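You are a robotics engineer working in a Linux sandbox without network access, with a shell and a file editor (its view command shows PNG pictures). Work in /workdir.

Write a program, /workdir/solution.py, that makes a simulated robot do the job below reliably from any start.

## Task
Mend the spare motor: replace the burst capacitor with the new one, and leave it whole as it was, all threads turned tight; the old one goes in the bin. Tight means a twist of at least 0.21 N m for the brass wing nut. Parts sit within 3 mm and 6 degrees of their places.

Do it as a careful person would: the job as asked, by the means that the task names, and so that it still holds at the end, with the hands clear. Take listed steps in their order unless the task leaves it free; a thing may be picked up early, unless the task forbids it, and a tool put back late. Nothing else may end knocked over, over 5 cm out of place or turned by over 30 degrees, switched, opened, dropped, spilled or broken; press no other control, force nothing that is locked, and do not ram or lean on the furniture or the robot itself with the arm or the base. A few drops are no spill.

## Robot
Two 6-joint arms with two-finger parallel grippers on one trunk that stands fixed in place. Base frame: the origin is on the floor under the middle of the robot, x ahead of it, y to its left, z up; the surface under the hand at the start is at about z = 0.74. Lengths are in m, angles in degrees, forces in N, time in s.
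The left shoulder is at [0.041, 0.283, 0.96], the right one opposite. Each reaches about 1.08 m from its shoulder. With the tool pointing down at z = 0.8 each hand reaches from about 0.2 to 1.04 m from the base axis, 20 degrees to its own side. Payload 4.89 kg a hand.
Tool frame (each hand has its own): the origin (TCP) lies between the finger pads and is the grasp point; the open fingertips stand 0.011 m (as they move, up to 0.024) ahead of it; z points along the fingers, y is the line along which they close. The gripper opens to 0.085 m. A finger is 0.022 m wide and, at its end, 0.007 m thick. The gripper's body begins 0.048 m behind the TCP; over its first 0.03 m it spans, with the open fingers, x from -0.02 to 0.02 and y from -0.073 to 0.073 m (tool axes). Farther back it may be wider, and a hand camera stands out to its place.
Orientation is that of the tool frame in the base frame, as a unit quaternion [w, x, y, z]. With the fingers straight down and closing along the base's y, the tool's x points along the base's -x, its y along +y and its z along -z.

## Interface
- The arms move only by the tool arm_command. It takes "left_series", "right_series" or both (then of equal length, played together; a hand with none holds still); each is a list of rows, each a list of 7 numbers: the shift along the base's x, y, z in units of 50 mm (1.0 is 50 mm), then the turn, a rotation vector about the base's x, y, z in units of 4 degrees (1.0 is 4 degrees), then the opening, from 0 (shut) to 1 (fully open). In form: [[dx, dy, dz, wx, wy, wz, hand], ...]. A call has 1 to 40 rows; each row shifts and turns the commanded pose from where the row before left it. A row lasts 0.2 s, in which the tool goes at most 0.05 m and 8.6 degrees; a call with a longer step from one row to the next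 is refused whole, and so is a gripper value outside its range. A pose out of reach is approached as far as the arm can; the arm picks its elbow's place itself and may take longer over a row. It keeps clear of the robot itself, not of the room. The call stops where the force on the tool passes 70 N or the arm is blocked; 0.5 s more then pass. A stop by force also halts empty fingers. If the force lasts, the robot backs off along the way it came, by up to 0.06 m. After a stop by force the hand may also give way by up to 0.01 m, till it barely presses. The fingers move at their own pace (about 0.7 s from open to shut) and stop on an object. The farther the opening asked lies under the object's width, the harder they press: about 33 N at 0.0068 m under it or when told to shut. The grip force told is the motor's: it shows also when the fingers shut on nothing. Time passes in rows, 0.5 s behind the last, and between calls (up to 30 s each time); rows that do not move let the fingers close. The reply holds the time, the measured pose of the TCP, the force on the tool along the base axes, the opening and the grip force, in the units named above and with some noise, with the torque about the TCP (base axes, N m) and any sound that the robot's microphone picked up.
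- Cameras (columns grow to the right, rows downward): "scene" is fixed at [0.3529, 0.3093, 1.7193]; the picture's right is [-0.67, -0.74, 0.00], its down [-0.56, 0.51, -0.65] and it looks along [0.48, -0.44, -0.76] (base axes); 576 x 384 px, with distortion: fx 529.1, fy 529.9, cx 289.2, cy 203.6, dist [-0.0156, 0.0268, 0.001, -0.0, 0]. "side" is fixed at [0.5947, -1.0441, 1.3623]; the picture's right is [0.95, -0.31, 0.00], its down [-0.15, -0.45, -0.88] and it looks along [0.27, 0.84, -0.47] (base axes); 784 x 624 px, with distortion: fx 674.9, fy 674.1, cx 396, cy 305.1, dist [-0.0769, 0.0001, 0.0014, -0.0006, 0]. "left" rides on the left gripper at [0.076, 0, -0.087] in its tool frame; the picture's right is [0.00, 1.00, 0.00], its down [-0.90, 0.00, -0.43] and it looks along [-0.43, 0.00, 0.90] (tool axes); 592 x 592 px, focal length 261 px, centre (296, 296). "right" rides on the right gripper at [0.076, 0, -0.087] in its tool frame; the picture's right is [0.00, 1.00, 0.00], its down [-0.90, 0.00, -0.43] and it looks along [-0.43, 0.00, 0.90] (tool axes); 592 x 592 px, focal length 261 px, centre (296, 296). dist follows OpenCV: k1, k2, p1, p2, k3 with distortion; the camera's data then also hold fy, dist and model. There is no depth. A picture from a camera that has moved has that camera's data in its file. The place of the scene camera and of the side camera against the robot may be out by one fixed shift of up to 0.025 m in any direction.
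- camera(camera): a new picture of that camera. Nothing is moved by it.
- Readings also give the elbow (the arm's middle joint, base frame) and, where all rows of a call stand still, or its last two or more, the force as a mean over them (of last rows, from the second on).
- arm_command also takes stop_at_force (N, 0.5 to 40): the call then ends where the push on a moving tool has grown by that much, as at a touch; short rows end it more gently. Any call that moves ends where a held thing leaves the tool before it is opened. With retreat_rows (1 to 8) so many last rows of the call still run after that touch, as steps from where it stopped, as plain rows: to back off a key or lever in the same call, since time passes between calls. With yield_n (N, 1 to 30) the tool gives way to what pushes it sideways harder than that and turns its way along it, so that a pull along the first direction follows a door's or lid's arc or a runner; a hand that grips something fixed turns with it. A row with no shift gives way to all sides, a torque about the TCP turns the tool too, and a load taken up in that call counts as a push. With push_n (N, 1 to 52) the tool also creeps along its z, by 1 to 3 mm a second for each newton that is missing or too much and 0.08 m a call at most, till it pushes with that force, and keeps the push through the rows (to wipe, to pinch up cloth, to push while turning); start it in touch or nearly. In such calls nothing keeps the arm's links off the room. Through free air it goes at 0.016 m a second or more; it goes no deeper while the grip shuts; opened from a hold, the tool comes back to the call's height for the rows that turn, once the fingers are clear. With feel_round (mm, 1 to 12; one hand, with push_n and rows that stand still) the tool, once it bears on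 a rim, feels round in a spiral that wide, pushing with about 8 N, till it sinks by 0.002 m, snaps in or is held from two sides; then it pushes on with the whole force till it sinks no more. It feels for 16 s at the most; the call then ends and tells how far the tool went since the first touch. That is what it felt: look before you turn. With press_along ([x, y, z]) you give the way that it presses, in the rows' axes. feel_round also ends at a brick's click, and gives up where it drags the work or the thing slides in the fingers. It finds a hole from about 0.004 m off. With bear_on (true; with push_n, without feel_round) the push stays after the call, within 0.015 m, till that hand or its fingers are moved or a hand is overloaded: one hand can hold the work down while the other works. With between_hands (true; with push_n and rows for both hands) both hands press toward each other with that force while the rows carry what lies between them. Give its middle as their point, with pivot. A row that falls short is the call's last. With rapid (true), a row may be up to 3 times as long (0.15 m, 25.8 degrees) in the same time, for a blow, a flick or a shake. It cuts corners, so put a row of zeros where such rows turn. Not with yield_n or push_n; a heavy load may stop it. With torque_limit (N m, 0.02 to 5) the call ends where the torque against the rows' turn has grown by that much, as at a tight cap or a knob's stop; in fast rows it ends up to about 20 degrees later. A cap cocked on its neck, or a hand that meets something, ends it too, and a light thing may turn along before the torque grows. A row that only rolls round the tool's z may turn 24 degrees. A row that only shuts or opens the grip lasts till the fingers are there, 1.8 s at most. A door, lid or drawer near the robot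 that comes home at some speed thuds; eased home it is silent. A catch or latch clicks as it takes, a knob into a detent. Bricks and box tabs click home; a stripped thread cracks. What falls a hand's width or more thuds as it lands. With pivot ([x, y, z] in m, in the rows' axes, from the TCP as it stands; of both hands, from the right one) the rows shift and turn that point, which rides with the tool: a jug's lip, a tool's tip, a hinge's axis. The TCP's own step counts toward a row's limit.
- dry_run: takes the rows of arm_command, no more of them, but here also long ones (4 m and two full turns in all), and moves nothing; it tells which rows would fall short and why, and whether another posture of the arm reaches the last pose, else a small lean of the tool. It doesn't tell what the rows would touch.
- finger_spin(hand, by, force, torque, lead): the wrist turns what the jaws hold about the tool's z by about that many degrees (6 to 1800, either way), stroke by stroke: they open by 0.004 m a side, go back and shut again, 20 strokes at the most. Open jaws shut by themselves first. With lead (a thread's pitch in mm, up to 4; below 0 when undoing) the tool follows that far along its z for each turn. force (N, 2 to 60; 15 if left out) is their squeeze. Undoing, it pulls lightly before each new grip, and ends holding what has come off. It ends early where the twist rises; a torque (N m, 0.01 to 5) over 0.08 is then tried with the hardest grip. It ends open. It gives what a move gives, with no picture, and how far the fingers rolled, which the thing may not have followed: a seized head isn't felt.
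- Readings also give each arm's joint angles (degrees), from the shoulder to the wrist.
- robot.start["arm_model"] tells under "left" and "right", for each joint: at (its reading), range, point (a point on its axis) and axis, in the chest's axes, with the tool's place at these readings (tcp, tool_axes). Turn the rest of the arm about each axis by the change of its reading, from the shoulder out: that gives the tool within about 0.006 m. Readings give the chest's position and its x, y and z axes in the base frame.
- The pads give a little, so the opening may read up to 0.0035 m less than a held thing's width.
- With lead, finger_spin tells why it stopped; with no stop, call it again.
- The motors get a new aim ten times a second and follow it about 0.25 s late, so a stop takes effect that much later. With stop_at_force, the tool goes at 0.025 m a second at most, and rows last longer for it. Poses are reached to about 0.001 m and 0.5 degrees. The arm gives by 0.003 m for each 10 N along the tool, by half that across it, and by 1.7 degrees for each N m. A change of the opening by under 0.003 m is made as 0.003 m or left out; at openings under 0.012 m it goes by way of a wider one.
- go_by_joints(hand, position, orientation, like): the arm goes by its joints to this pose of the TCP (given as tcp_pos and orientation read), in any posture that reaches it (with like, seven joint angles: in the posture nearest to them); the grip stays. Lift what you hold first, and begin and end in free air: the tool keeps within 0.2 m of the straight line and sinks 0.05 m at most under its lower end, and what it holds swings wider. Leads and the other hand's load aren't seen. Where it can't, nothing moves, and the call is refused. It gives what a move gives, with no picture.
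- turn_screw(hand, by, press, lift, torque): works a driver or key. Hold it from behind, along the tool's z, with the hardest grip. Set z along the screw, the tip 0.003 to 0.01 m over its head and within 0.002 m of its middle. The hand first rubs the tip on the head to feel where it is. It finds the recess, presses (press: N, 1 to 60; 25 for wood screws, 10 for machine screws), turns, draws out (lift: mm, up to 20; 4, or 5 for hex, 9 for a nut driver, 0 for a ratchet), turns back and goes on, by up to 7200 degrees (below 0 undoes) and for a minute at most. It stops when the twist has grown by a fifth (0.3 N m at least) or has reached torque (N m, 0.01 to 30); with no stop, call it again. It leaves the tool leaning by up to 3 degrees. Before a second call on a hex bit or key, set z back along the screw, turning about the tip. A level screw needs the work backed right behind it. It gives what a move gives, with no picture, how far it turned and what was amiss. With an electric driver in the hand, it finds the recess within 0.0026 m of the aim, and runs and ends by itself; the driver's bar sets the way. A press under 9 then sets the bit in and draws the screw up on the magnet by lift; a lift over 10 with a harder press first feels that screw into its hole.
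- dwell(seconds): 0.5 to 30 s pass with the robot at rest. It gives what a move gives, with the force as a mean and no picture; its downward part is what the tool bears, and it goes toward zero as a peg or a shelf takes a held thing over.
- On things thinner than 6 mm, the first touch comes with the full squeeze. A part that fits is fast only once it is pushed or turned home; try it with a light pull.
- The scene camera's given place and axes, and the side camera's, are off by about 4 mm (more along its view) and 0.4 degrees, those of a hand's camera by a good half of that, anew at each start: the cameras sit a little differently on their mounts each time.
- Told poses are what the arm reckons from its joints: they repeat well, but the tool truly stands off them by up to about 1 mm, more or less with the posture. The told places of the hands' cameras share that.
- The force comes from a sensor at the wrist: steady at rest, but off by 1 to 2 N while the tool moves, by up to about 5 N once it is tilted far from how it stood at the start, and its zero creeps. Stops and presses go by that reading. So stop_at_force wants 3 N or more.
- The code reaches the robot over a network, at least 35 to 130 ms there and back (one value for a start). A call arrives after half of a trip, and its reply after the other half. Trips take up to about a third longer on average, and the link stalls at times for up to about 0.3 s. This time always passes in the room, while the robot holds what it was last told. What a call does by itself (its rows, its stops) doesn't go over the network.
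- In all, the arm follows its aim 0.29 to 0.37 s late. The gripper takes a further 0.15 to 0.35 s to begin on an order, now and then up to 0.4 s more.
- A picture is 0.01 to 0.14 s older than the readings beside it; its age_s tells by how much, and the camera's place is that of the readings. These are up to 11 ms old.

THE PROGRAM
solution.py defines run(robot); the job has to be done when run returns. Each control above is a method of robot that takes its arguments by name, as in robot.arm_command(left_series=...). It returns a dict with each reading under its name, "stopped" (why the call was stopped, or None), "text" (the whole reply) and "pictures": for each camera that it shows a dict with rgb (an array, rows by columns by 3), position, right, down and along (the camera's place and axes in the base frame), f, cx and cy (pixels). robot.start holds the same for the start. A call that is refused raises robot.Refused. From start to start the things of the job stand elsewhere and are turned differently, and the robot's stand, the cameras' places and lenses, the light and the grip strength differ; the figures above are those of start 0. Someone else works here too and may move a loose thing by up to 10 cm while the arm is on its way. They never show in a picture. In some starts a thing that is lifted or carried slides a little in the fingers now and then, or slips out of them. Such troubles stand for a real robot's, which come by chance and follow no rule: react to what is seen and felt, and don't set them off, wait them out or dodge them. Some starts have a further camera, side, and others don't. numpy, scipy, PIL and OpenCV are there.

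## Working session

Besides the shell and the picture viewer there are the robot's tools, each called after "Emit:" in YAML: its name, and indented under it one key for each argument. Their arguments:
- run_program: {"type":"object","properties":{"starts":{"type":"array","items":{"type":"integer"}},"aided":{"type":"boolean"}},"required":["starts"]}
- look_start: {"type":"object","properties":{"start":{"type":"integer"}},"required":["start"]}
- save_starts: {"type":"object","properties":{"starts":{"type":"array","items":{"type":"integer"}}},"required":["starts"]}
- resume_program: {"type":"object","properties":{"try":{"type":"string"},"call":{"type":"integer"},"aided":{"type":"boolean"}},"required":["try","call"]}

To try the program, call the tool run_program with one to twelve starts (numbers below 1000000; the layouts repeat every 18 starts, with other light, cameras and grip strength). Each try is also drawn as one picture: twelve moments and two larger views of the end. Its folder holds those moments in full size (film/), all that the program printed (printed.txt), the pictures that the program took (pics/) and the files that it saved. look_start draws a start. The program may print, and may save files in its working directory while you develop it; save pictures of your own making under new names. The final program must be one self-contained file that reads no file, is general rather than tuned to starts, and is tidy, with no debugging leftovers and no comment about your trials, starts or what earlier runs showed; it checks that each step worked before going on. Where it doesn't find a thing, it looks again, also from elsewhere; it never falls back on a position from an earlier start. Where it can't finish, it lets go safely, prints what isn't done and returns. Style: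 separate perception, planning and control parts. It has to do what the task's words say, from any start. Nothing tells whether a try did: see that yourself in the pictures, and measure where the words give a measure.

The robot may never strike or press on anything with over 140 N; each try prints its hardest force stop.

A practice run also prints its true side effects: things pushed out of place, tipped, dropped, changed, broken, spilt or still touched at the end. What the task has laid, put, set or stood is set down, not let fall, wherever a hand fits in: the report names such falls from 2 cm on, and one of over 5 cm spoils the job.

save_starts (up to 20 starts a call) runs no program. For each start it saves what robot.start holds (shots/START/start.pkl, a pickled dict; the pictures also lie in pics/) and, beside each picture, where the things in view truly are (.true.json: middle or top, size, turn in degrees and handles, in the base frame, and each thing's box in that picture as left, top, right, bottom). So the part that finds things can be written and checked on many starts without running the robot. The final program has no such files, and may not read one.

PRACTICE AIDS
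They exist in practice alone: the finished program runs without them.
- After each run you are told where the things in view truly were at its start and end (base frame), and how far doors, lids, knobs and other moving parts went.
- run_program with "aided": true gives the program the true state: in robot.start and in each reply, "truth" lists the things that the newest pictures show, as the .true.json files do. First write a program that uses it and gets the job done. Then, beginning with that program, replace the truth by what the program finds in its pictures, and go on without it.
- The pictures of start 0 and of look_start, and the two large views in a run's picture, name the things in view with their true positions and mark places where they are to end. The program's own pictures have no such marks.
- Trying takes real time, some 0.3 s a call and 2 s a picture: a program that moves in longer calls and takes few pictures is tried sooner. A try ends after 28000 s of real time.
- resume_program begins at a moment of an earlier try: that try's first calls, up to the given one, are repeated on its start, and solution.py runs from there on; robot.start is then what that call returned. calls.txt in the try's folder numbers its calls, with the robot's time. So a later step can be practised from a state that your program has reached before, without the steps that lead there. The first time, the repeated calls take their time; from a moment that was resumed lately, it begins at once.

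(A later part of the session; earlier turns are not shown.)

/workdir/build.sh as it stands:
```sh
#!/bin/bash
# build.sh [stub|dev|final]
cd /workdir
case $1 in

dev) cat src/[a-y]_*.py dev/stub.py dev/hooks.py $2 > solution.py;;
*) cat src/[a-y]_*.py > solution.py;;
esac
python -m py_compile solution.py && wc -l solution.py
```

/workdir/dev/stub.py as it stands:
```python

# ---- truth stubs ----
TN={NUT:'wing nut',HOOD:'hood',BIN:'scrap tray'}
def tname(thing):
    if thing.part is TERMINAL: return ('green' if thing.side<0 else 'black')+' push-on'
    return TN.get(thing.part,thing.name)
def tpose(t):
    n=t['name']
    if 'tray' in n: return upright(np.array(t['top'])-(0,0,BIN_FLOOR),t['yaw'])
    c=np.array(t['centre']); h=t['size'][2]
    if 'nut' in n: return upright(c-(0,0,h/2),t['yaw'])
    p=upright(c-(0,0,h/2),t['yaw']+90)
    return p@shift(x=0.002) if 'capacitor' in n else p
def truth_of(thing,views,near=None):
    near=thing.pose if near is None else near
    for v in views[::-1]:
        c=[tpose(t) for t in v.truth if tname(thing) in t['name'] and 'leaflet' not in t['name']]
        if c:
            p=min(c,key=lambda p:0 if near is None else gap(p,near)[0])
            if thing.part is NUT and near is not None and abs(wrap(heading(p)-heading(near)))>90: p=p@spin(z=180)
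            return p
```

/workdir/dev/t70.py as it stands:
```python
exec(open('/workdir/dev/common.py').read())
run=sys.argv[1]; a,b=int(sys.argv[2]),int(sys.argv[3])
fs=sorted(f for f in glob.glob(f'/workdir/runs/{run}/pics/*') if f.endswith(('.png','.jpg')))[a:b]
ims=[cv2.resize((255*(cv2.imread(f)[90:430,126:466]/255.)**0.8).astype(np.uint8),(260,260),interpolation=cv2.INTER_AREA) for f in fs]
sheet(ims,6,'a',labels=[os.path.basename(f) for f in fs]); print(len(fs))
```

Emit:
resume_program:
  try: "073_start141"
  call: 484

```text
start 141: the program ran to its end; ended at 1458 s after 59 calls; force stops 0; side effects: start hood is still touched; start nut is still touched; picture: runs/074_start141/film.png
truly, at the start (base frame, m): new capacitor middle [0.86, -0.283, 0.789], turned 135.0 degrees; green terminal hood middle [0.855, -0.05, 0.881], turned -90.0 degrees; brass wing nut middle [0.855, 0.006, 0.9], turned -90.0 degrees; brass wing nut middle [0.855, -0.106, 0.9], turned -90.0 degrees; burst capacitor middle [0.853, -0.05, 0.813], turned -90.0 degrees; scrap tray top [0.873, 0.293, 0.744], turned -67.0 degrees
truly, at the end (base frame, m): new capacitor middle [0.853, -0.05, 0.813], turned -90.0 degrees; green terminal hood middle [0.855, -0.051, 0.881], turned -90.0 degrees; brass wing nut middle [0.855, 0.006, 0.9], turned -34.0 degrees; brass wing nut middle [0.855, -0.106, 0.9], turned -137.0 degrees; burst capacitor middle [0.873, 0.294, 0.793], turned -90.0 degrees; scrap tray top [0.873, 0.293, 0.744], turned -67.0 degrees; black motor lead middle [0.911, 0.0, 0.824]; green motor lead middle [0.912, -0.101, 0.824]; bin middle [0.873, 0.293, 0.765], turned -67.0 degrees
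[]
21 yaw 16 roll 35 tw 0.35 w 12.9 z 915.4 F [-2.0, 2.0, 1.9] g 35.4 []
22 yaw 12 roll 31 tw 0.24 w 12.5 z 915.4 F [1.1, 0.7, 0.3] g 35.9 []
23 yaw 10 roll 28 tw 0.41 w 12.5 z 915.2 F [2.9, -0.7, 0.4] g 35.3 []
24 yaw 7 roll 26 tw 0.54 w 12.9 z 915.2 F [-3.0, 2.0, 0.7] g 35.7 []
25 yaw 4 roll 23 tw 0.64 w 12.9 z 915.2 F [0.5, 0.1, 0.3] g 35.3 []
26 yaw 2 roll 21 tw 0.60 w 13.2 z 915.2 F [-1.9, -0.4, 1.8] g 35.6 []
27 yaw 0 roll 19 tw 0.60 w 13.2 z 915.2 F [-1.0, -1.3, 0.7] g 35.3 []
28 yaw -2 roll 17 tw 0.69 w 13.2 z 915.2 F [3.5, -0.1, 1.2] g 35.9 []
29 yaw -4 roll 15 tw 0.62 w 13.2 z 915.2 F [-2.4, -0.3, 2.1] g 35.8 []
30 yaw -6 roll 13 tw 0.68 w 13.2 z 915.2 F [2.9, 0.3, 1.0] g 35.7 []
31 yaw -8 roll 11 tw 0.74 w 13.2 z 915.2 F [-2.0, -0.8, 1.4] g 35.2 []
32 yaw -10 roll 9 tw 0.74 w 13.2 z 915.2 F [2.4, -0.5, 0.6] g 35.6 []
33 yaw -12 roll 7 tw 0.78 w 13.2 z 915.2 F [-3.1, -0.1, 2.4] g 35.8 []
34 yaw -14 roll 5 tw 0.75 w 13.5 z 915.2 F [0.8, -1.2, 0.2] g 36.0 []
35 yaw -16 roll 3 tw 0.73 w 13.2 z 915.2 F [0.2, -1.2, 0.6] g 36.3 []
36 yaw -18 roll 1 tw 0.64 w 13.2 z 915.2 F [2.3, 0.1, 0.8] g 35.6 []
37 yaw -20 roll -1 tw 0.61 w 13.2 z 915.2 F [-1.4, -0.3, 2.2] g 35.7 []
38 yaw -22 roll -3 tw 0.64 w 13.2 z 915.2 F [0.5, -1.0, 0.9] g 35.4 []
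39 yaw -24 roll -5 tw 0.68 w 13.2 z 915.2 F [1.5, -0.6, 0.4] g 35.9 []
40 yaw -26 roll -7 tw 0.63 w 13.2 z 915.2 F [-3.3, 0.4, 2.7] g 35.9 []
41 yaw -28 roll -9 tw 0.63 w 13.2 z 915.2 F [-0.8, -0.1, 1.0] g 35.7 []
42 yaw -30 roll -11 tw 0.61 w 13.2 z 915.2 F [-0.9, 0.1, 1.2] g 35.3 []
43 yaw -32 roll -13 tw 0.70 w 13.2 z 915.2 F [-2.1, 0.7, 3.1] g 35.5 []
44 yaw -34 roll -15 tw 0.70 w 13.2 z 915.2 F [3.1, -1.3, 0.4] g 35.8 []
45 yaw -36 roll -17 tw 0.72 w 13.2 z 915.2 F [-1.9, -0.3, 1.5] g 35.5 []
46 yaw -38 roll -19 tw 0.75 w 13.2 z 915.2 F [1.2, -0.7, -0.2] g 35.5 []
47 yaw -40 roll -21 tw 0.76 w 13.5 z 915.2 F [-2.3, 0.2, 2.0] g 35.9 []
48 yaw -42 roll -23 tw 0.79 w 13.5 z 915.2 F [-2.1, 0.0, 1.5] g 36.3 []
49 yaw -44 roll -25 tw 0.77 w 13.5 z 915.2 F [-1.7, 0.7, 4.2] g 35.8 []
50 yaw -46 roll -27 tw 0.78 w 13.5 z 915.2 F [-3.4, 0.6, 1.6] g 36.2 []
51 yaw -48 roll -29 tw 0.80 w 13.5 z 915.2 F [-4.2, 1.1, 0.9] g 35.2 []
52 yaw -50 roll -31 tw 0.85 w 13.5 z 915.2 F [5.2, -1.8, 0.3] g 35.6 []
53 yaw -52 roll -33 tw 0.83 w 13.5 z 915.2 F [-1.0, 0.1, 1.5] g 35.5 []
54 yaw -54 roll -35 tw 0.83 w 13.5 z 915.2 F [-3.1, 0.9, 1.8] g 35.6 []
55 yaw -56 roll -37 tw 0.87 w 13.5 z 915.2 F [2.2, -1.2, 0.5] g 35.7 []
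lasting 0.26
```

```bash
cd /workdir && ./build.sh final && cmp solution.py dev/final_073.py && echo "same as tested build"; grep -n -i -E "open\(|pickle|imread|imwrite|np\.load|truth|debug|TODO|start [0-9]|trial|earlier run|print\(" solution.py; python -m pyflakes solution.py 2>/dev/null | head; sed -n 1,215p solution.py
```

```text
2154 solution.py
same as tested build
811:    if bench.seat_is_open(thing) and (np.abs(place(thing.home) - centre)[:2] < np.add(spans, 0.02)).all():
1086:    def seat_is_open(self, thing):
2134:                print(f"Trying again because {last}.")
2149:            print(f"Stopped because {trouble}. Not done: {'; '.join(text for text, _ in steps[number:])}.")
2153:        print("Done:", ", ".join(f"the {name} holds {twist:.2f} N m" for name, twist in job.twists.items()) + ".")
"""Replace the motor's start capacitor.

The job: take off two wing nuts, the hood and two push-on terminals, stand the burst
capacitor in the bin, seat the new one, and put everything back in reverse order.

Perception fits edge models of the parts to the hand cameras' pictures, planning picks
hands, grasps and free places, and control makes the guarded moves.
Lengths are in metres, angles in degrees; a pose is a 4 x 4 matrix in the base frame.
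"""
import functools
import itertools
from collections import namedtuple

import cv2
import numpy as np
from scipy import ndimage
from scipy.spatial import ConvexHull
from scipy.spatial.transform import Rotation

MM = 0.001


class Trouble(Exception):
    """A step did not work out."""


# ======================================================================================
# Poses
# ======================================================================================

def pose(xyz=(0, 0, 0), rot=None):
    result = np.eye(4)
    result[:3, 3] = xyz
    if rot is not None:
        result[:3, :3] = rot
    return result


def shift(x=0.0, y=0.0, z=0.0):
    return pose((x, y, z))


def spin(x=0.0, y=0.0, z=0.0):
    """The turn by this rotation vector."""
    return pose(rot=Rotation.from_rotvec([x, y, z], degrees=True).as_matrix())


def inverse(p):
    return pose(-p[:3, :3].T @ p[:3, 3], p[:3, :3].T)


def apply(p, points):
    return np.asarray(points, float) @ p[:3, :3].T + p[:3, 3]


def place(p):
    return p[:3, 3].copy()


def heading(p):
    """Where the pose's x axis points, seen from above."""
    return np.degrees(np.arctan2(p[1, 0] - p[0, 1], p[0, 0] + p[1, 1]))


def tilt(p):
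    return np.degrees(np.arccos(np.clip(p[2, 2], -1, 1)))


def tipping_axis(p):
    """The axis, in a pose's own frame, about which it is tipped from upright."""
    axis = np.cross(p[2, :3], (0, 0, 1))
    return axis / (np.linalg.norm(axis) + 1e-12)


def upright(xyz, yaw=0.0):
    return pose(xyz) @ spin(z=yaw)


def raised(p, height):
    return shift(z=height) @ p


def wrap(angle, period=360.0):
    return (angle + period / 2) % period - period / 2


def gap(a, b):
    """Distance and angle between two poses."""
    turn = Rotation.from_matrix(a[:3, :3].T @ b[:3, :3]).magnitude()
    return np.linalg.norm(a[:3, 3] - b[:3, 3]), np.degrees(turn)


FINGERS_DOWN = spin(y=180)


# ======================================================================================
# The parts
# ======================================================================================
# Each part's frame lies in the middle of its foot. The unit's frame lies on the table
# under the capacitor, with x toward the motor; a fitted part's x points the same way.

TABLE_HEIGHT = 0.74     # roughly; the true height is measured
BOARD_TOP, PLATE_TOP, CAPACITOR_SEAT, CUP_RIM = 0.020, 0.023, 0.024, 0.049
TERMINAL_SEAT, TAB_TOP, TAB_Y = 0.1122, 0.122, 0.012
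HOOD_SEAT, NUT_SEAT, STUD_TOP, STUD_Y = 0.108, 0.151, 0.163, 0.056
BIN_FLOOR, BIN_HEIGHT = 0.004, 0.05
THREAD_PITCH = 1 * MM


class Block:
    """A box, or the upright cylinder inside it."""

    def __init__(self, low, high, is_round=False):
        self.low, self.high, self.is_round = np.minimum(low, high), np.maximum(low, high), is_round

    @classmethod
    def column(cls, radius, bottom, top, y=0.0):
        return cls((-radius, y - radius, bottom), (radius, y + radius, top), True)

    def distance(self, points):
        off, half = points - (self.low + self.high) / 2, (self.high - self.low) / 2
        out = np.abs(off) - half
        if self.is_round:
            out = np.c_[np.hypot(off[:, 0], off[:, 1]) - half[0], out[:, 2]]
        return np.linalg.norm(np.maximum(out, 0), axis=1) + np.minimum(out.max(1), 0)


class Part:
    """A kind of part: its shape, and how the jaws take it.

    depth is how far it has to rise to come free of its seat; up to the height sunk it has found
    its way in. The point at grip_height on its axis comes grip_depth ahead of the TCP, and the
    open fingers pass over it from hover higher up. yaws and leans map the possible turns of the
    hand to how unwelcome they are. However it lies, it can be pinched at the points in pinches,
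    best by that much of the pads (bite), and it settles upright from a tilt of up to steady.
    It is carried at least carry_height over the table.
    """

    def __init__(self, blocks, depth=0.0, sunk=0.0, width=0.0, opening=0.0, grip_height=0.0, grip_depth=0.0,
                 hover=0.03, yaws=None, leans=None, least_room=3 * MM, pinches=(), bite=0.0, steady=0,
                 carry_height=0.02):
        self.blocks, self.depth, self.sunk, self.width, self.opening = blocks, depth, sunk, width, opening
        self.grip_height, self.grip_depth, self.hover = grip_height, grip_depth, hover
        self.yaws, self.leans, self.least_room = yaws, leans, least_room
        self.pinches, self.bite, self.steady, self.carry_height = pinches, bite, steady, carry_height

    def grasps(self):
        """(cost, pose of the tool in the part's frame), the plainest first."""
        options = sorted((a + b, yaw, lean) for yaw, a in self.yaws.items() for lean, b in self.leans.items())
        for cost, yaw, lean in options:
            yield cost, upright((0, 0, self.grip_height), yaw) @ spin(y=-lean) @ FINGERS_DOWN @ shift(z=-self.grip_depth)


NUT = Part([Block.column(0.0065, 0, 0.008), Block((-0.015, -0.0015, 0.003), (0.015, 0.0015, 0.018))],
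           depth=STUD_TOP - NUT_SEAT, sunk=0.009, width=0.0125, opening=0.04, grip_height=0.006, grip_depth=0.020,
           yaws={0: 0, 180: 0}, leans={0: 0}, least_room=0.5 * MM,
           pinches=[(0, 0, 0.0145)], bite=0.004, steady=30)
HOOD = Part([Block((-0.032, -0.074, 0.034), (0.032, 0.074, 0.043)), Block.column(0.012, 0.043, 0.066),
             *(Block((side * 0.027, -0.074, 0), (side * 0.032, 0.074, 0.043)) for side in (-1, 1)),
             *(Block((-0.032, side * 0.069, 0), (0.032, side * 0.074, 0.043)) for side in (-1, 1))],
            depth=STUD_TOP - HOOD_SEAT, sunk=0.006, width=0.024, opening=0.05, grip_height=0.058, grip_depth=0.014,
            yaws={0: 0, 20: 3, -20: 3, 45: 8, -45: 8, 90: 20, -90: 20, 180: 30}, leans={0: 0, 8: 4, 16: 10},
            pinches=[(0, 0, 0.059), (0, -0.0725, 0.01), (0, 0.0725, 0.01)], bite=0.008, steady=20)
TERMINAL = Part([Block((-0.005, -0.006, 0), (0.005, 0.006, 0.026))],
                depth=TAB_TOP - TERMINAL_SEAT, sunk=0.006, width=0.010, opening=0.03, grip_height=0.019, grip_depth=0.017,
                yaws={90: 0, -90: 0}, leans={0: 0, 6: 4, -6: 4, 12: 10, -12: 10, 18: 20, -18: 20},
                pinches=[(0, 0, 0.018), (0, 0, 0.023)], bite=0.004, steady=15)
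CAPACITOR = Part([Block.column(0.0225, 0, 0.089), Block((-0.001, -0.015, 0.089), (0.001, 0.015, 0.098))],
                 depth=CUP_RIM - CAPACITOR_SEAT, sunk=0.007, width=0.045, opening=0.062, grip_height=0.076, grip_depth=0.008,
                 hover=0.045, yaws={yaw: abs(abs(yaw) - 90) / 10 for yaw in range(-180, 180, 15)},
                 leans={lean: abs(lean) / 2 for lean in range(-24, 25, 8)},
                 pinches=[(0, 0, 0.065)], bite=0.011, steady=10, carry_height=0.04)
BIN = Part([Block((-0.075, side * 0.061, 0), (0.075, side * 0.065, BIN_HEIGHT)) for side in (-1, 1)]
           + [Block((side * 0.071, -0.065, 0), (side * 0.075, 0.065, BIN_HEIGHT)) for side in (-1, 1)])

TABLE = Block((-1, -1, -0.05), (1, 1, 0))
BOARD = Block((-0.05, -0.148, 0), (0.27, 0.148, BOARD_TOP))
PLATE = Block((-0.032, -0.074, 0), (0.032, 0.074, PLATE_TOP))
GROUND = [TABLE, BOARD, PLATE]
MOTOR_BLOCKS = [
    Block((0.07, -0.045, 0), (0.11, 0.045, 0.135)),             # terminal box
    Block((0.105, -0.17, 0), (0.29, 0.14, 0.19)),               # motor
    Block.column(0.027, 0, CUP_RIM),
    *(Block.column(0.008, 0, NUT_SEAT - 0.003, y) for y in (-STUD_Y, STUD_Y)),
    *(Block.column(0.003, 0, STUD_TOP, y) for y in (-STUD_Y, STUD_Y)),
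]
TERMINAL_ROOM = Block((-0.04, -0.165, 0.06), (0.07, 0.165, 0.1))     # where the hand parks the terminals


def lead_block(side):
    """The room that a loose terminal's lead takes up."""
    return Block((0.045, side * 0.04, 0), (0.1, side * 0.13, 0.11))


class Thing:
    """One part on the bench. home is its seat on the unit; side is -1 on the right and 1 on the left.

    It is astray from when it has slipped or been missed until it is gripped again.
    """

    def __init__(self, name, part, look, home=None, side=0):
        self.name, self.part, self.look, self.side = name, part, look, side
        self.home = self.pose = home
        self.astray = False

    @property
    def height(self):
        """How far it is above its seat."""
        return self.pose[2, 3] - self.home[2, 3]

    @property
    def at_home(self):
        """Whether it is on its seat, all the way down or not."""
        if self.home is None or self.pose is None or self.has_fallen:
            return False
```

```bash
cd /workdir && for r in runs/073_start*; do echo "$r: $(cat $r/printed.txt | tr '\n' ' ')"; done; grep -n "#" solution.py | grep -v "=====" | cut -c1-190 | sed -n 1,140p
```

```text
runs/073_start140: Trying again because the burst capacitor slipped out of the fingers. Trying again because the hood is not where it was. Done: the right wing nut holds 0.35 N m, the left wing nut holds 0.33 N m. 
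runs/073_start141: Done: the right wing nut holds 0.32 N m, the left wing nut holds 0.61 N m. 
runs/073_start142: Trying again because the burst capacitor slipped out of the fingers. Trying again because the new capacitor slipped out of the fingers. Trying again because the hood slipped out of the fingers. Done: the right wing nut holds 0.35 N m, the left wing nut holds 0.33 N m. 
runs/073_start143: Done: the right wing nut holds 0.33 N m, the left wing nut holds 0.35 N m. 
runs/073_start144: Done: the right wing nut holds 0.32 N m, the left wing nut holds 0.35 N m. 
runs/073_start145: Done: the right wing nut holds 0.33 N m, the left wing nut holds 0.32 N m. 
runs/073_start146: Done: the right wing nut holds 0.34 N m, the left wing nut holds 0.34 N m. 
runs/073_start147: Done: the right wing nut holds 0.35 N m, the left wing nut holds 0.34 N m. 
runs/073_start148: Done: the right wing nut holds 0.34 N m, the left wing nut holds 0.35 N m. 
runs/073_start149: Trying again because the burst capacitor slipped out of the fingers. Trying again because the left wing nut slipped out of the fingers. Done: the right wing nut holds 0.33 N m, the left wing nut holds 0.34 N m. 
runs/073_start150: Done: the right wing nut holds 0.34 N m, the left wing nut holds 0.36 N m. 
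runs/073_start151: Trying again because the left wing nut is not where it was. Done: the right wing nut holds 0.33 N m, the left wing nut holds 0.35 N m. 
28:# Poses
97:# The parts
99:# Each part's frame lies in the middle of its foot. The unit's frame lies on the table
100:# under the capacitor, with x toward the motor; a fitted part's x points the same way.
102:TABLE_HEIGHT = 0.74     # roughly; the true height is measured
181:    Block((0.07, -0.045, 0), (0.11, 0.045, 0.135)),             # terminal box
182:    Block((0.105, -0.17, 0), (0.29, 0.14, 0.19)),               # motor
187:TERMINAL_ROOM = Block((-0.04, -0.165, 0.06), (0.07, 0.165, 0.1))     # where the hand parks the terminals
231:Load = namedtuple("Load", "thing grip")    # grip: the thing's pose in the tool's frame
235:# Perception: pictures, shapes, and fitting the one to the other
492:# Perception: what the parts look like
527:# Colours are functions of log(red / green), log(blue / green) and log(green), positive where they apply.
577:# A mark tells one side of a part from the opposite one; flip swaps the two.
582:# period is the turn after which a part looks the same, and turn and step tell how finely to search
583:# for it. falls are the ways in which it can lie when it has fallen over, give or take sway.
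597:# Perception: finding things
873:# Planning: reach, clearance, grasps and places
1146:        nearest = -0.08 if load.thing.part is CAPACITOR else -0.1    # it rolls, so it keeps farther from the table's edge
1323:    if part is NUT:     # it fits between the jaws whichever way they are turned
1390:# Control: one hand
1550:# Control: looking for things, taking and placing them
1562:    # ---- getting about ----
1593:    # ---- looking ----
1663:    # ---- taking ----
1710:    # ---- placing ----
1798:    # ---- after a trouble ----
1810:        elif not hand.holds(thing.part) and hand.lower(6 * MM):    # it fell, and the jaws caught its top where it stands
1831:# Control: the job
1834:TIGHT_TWIST = 0.21      # N m that a nut has to hold
1835:LASTING_TWIST = 0.32    # N m aimed at, after a rest
1836:TURNING_TWIST = 0.85    # N m that this takes while the nut is turned
1864:    # ---- taking stock ----
1914:    # ---- the wing nuts ----
2027:    # ---- the hood ----
2049:    # ---- the terminals ----
2077:    # ---- the capacitors ----
```

View /workdir/runs/073_start140/film.png

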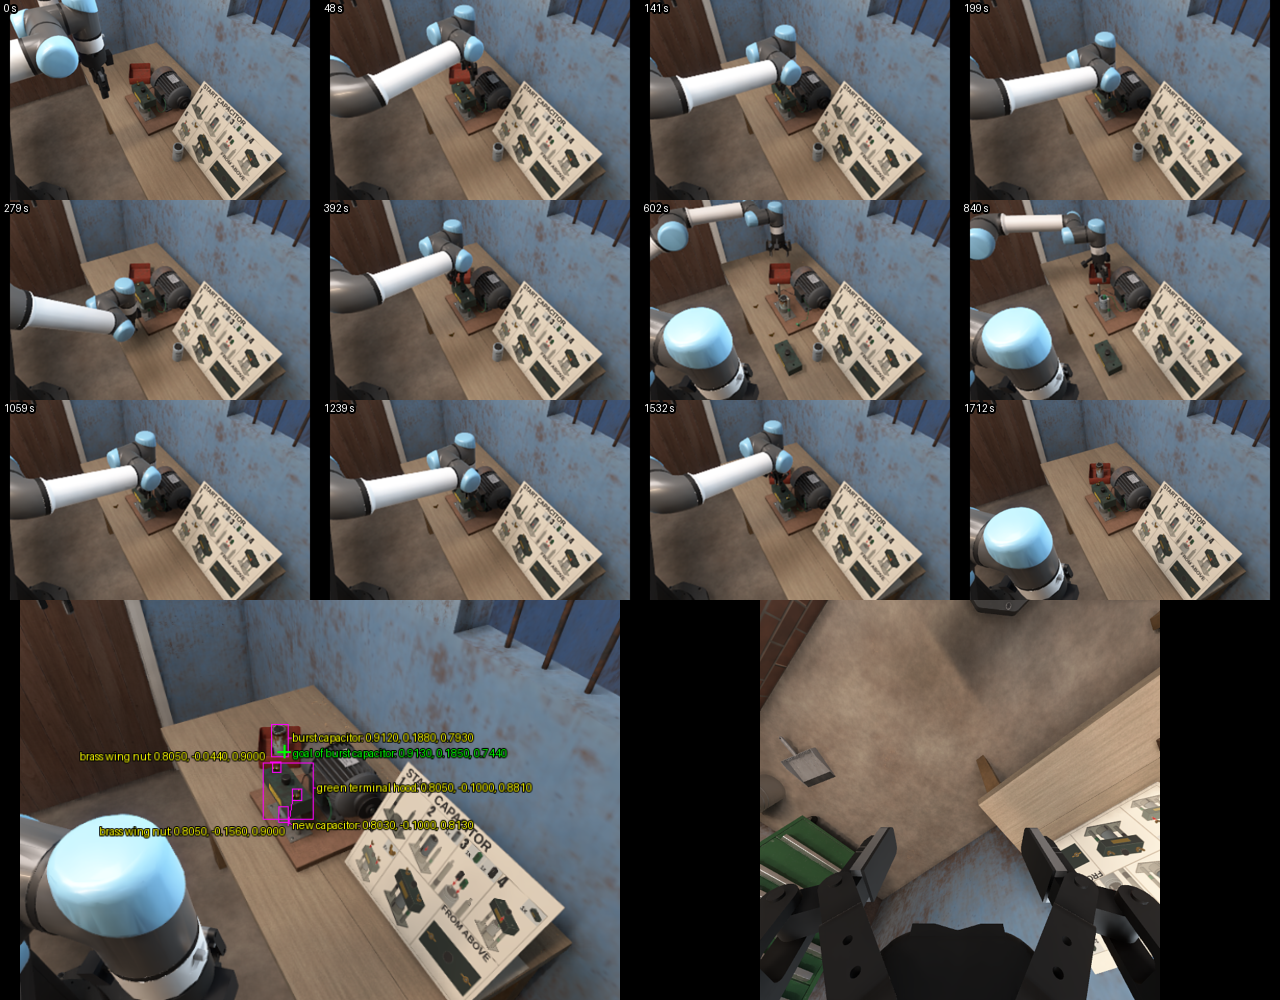

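View /workdir/runs/073_start142/film.png

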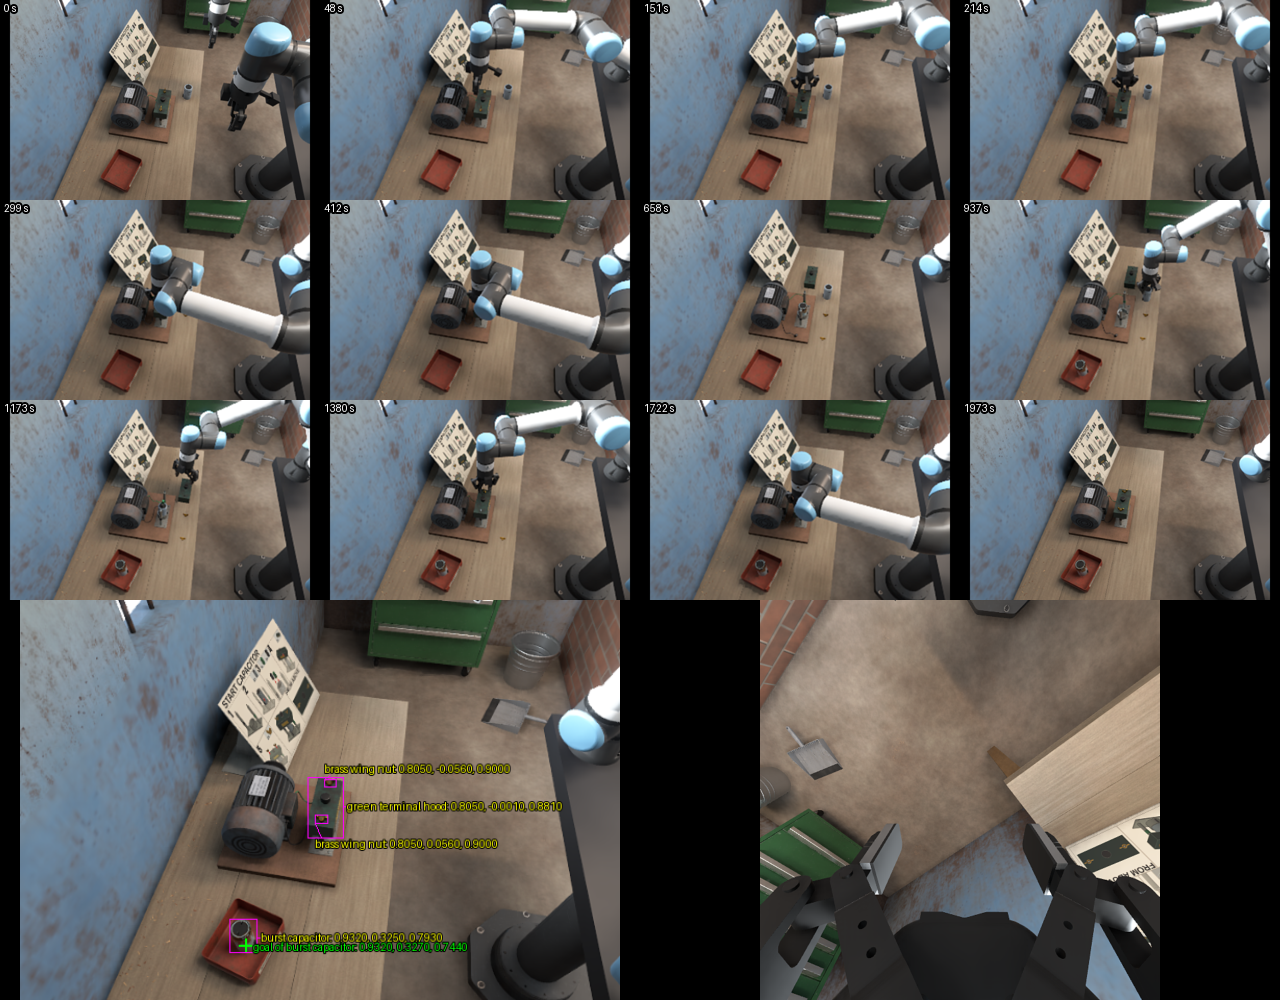

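View /workdir/runs/073_start149/film.png

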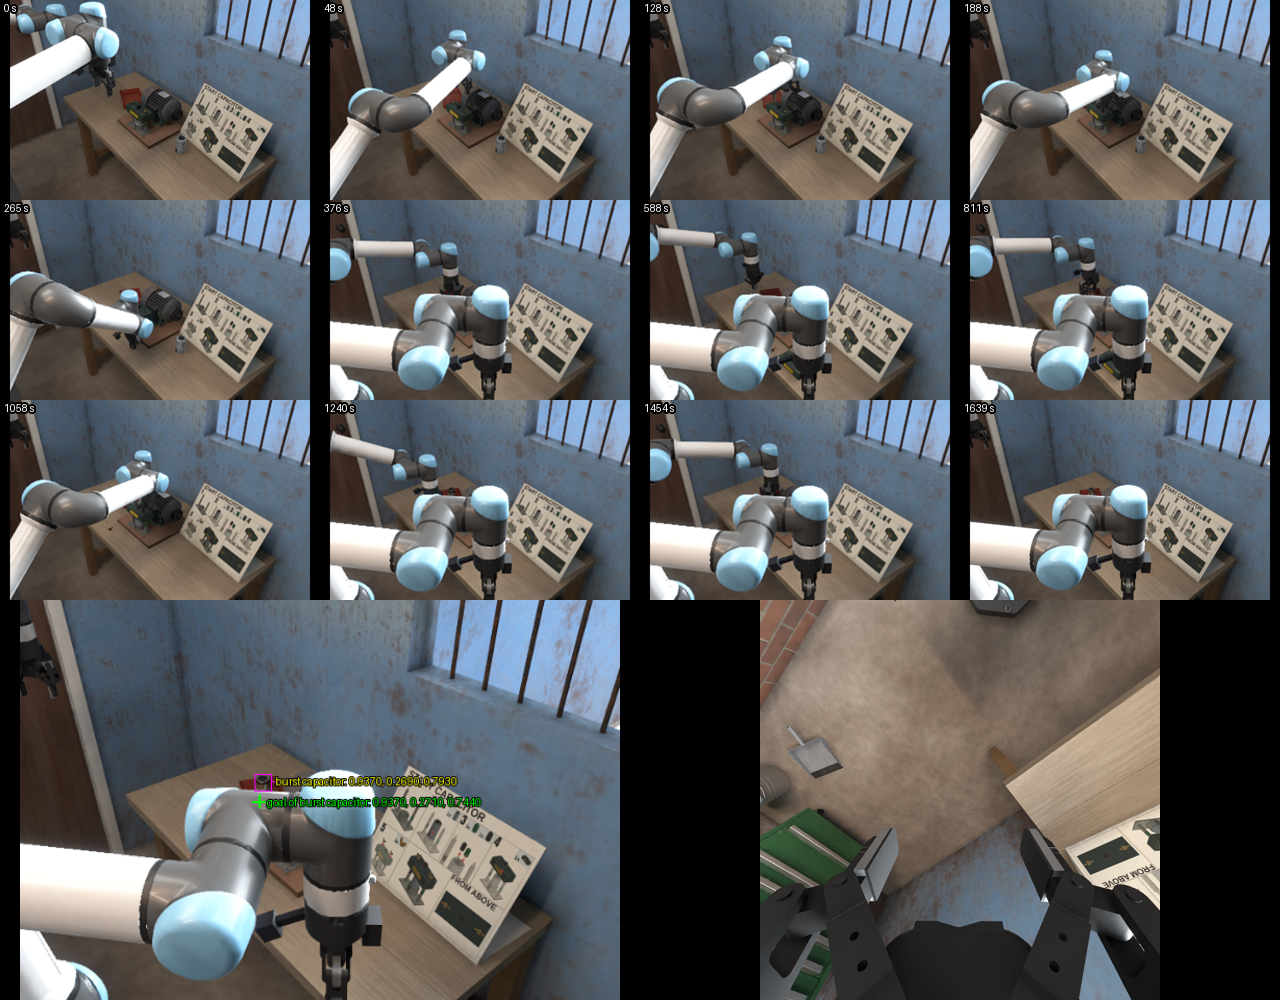

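View /workdir/runs/073_start151/film.png

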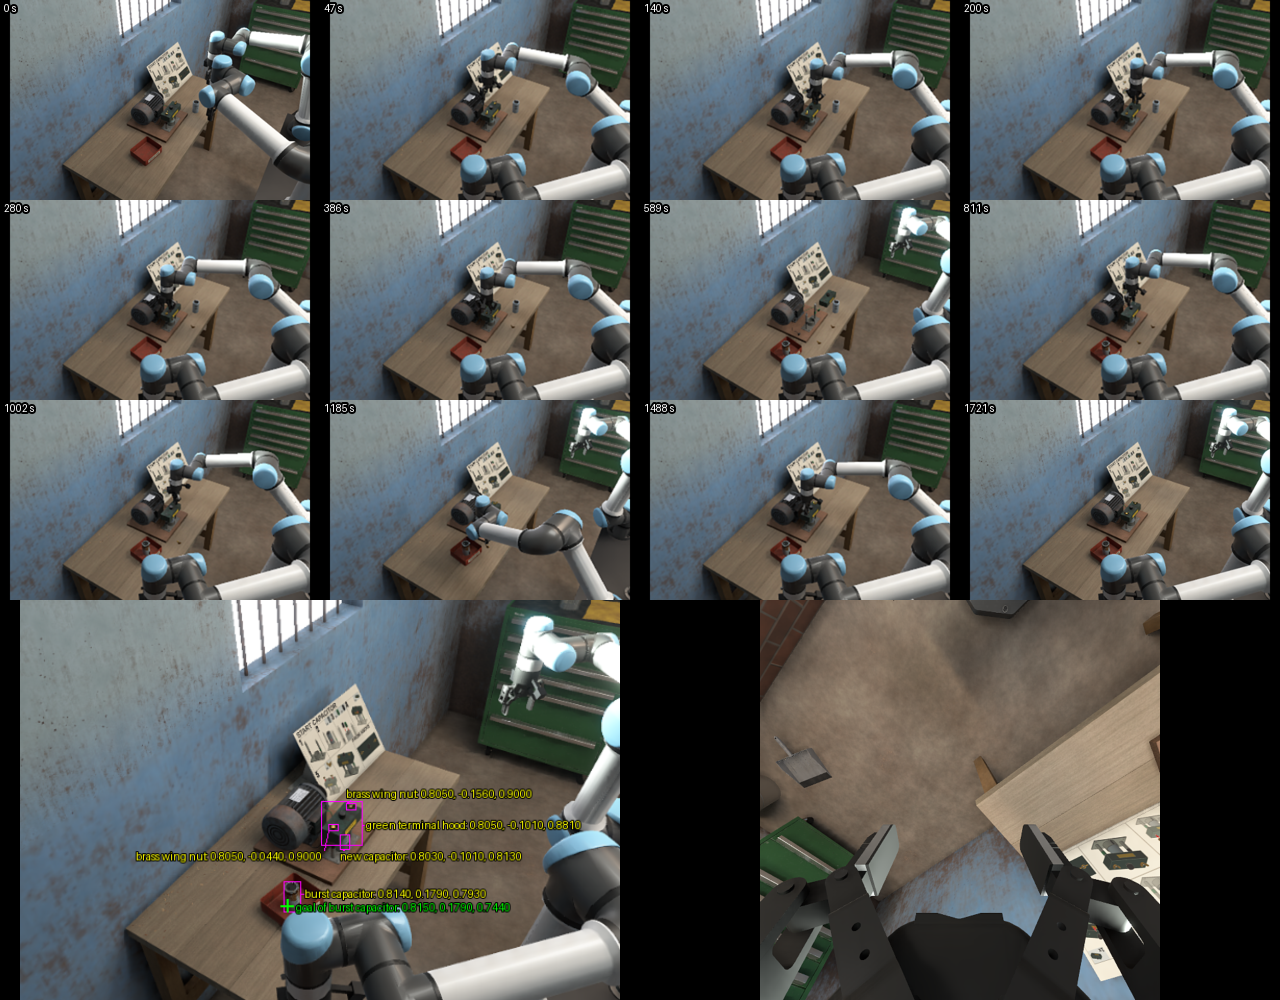

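```bash
cd /workdir && n=$(ls runs/073_start149/pics/*.png | wc -l); python dev/t70.py 073_start149 $((n-18)) $n
```

```text
18
```

View /workdir/v/a.png

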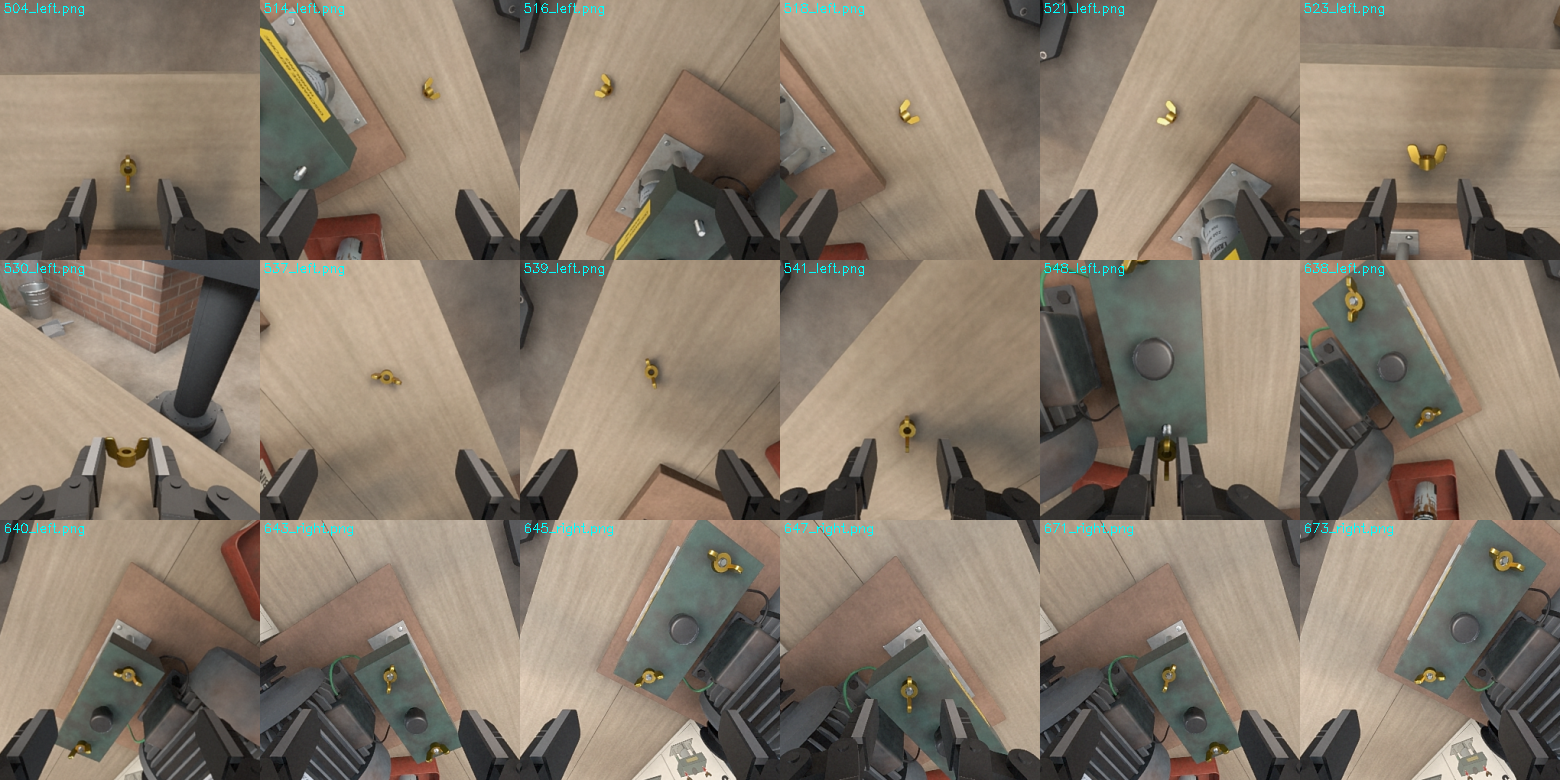

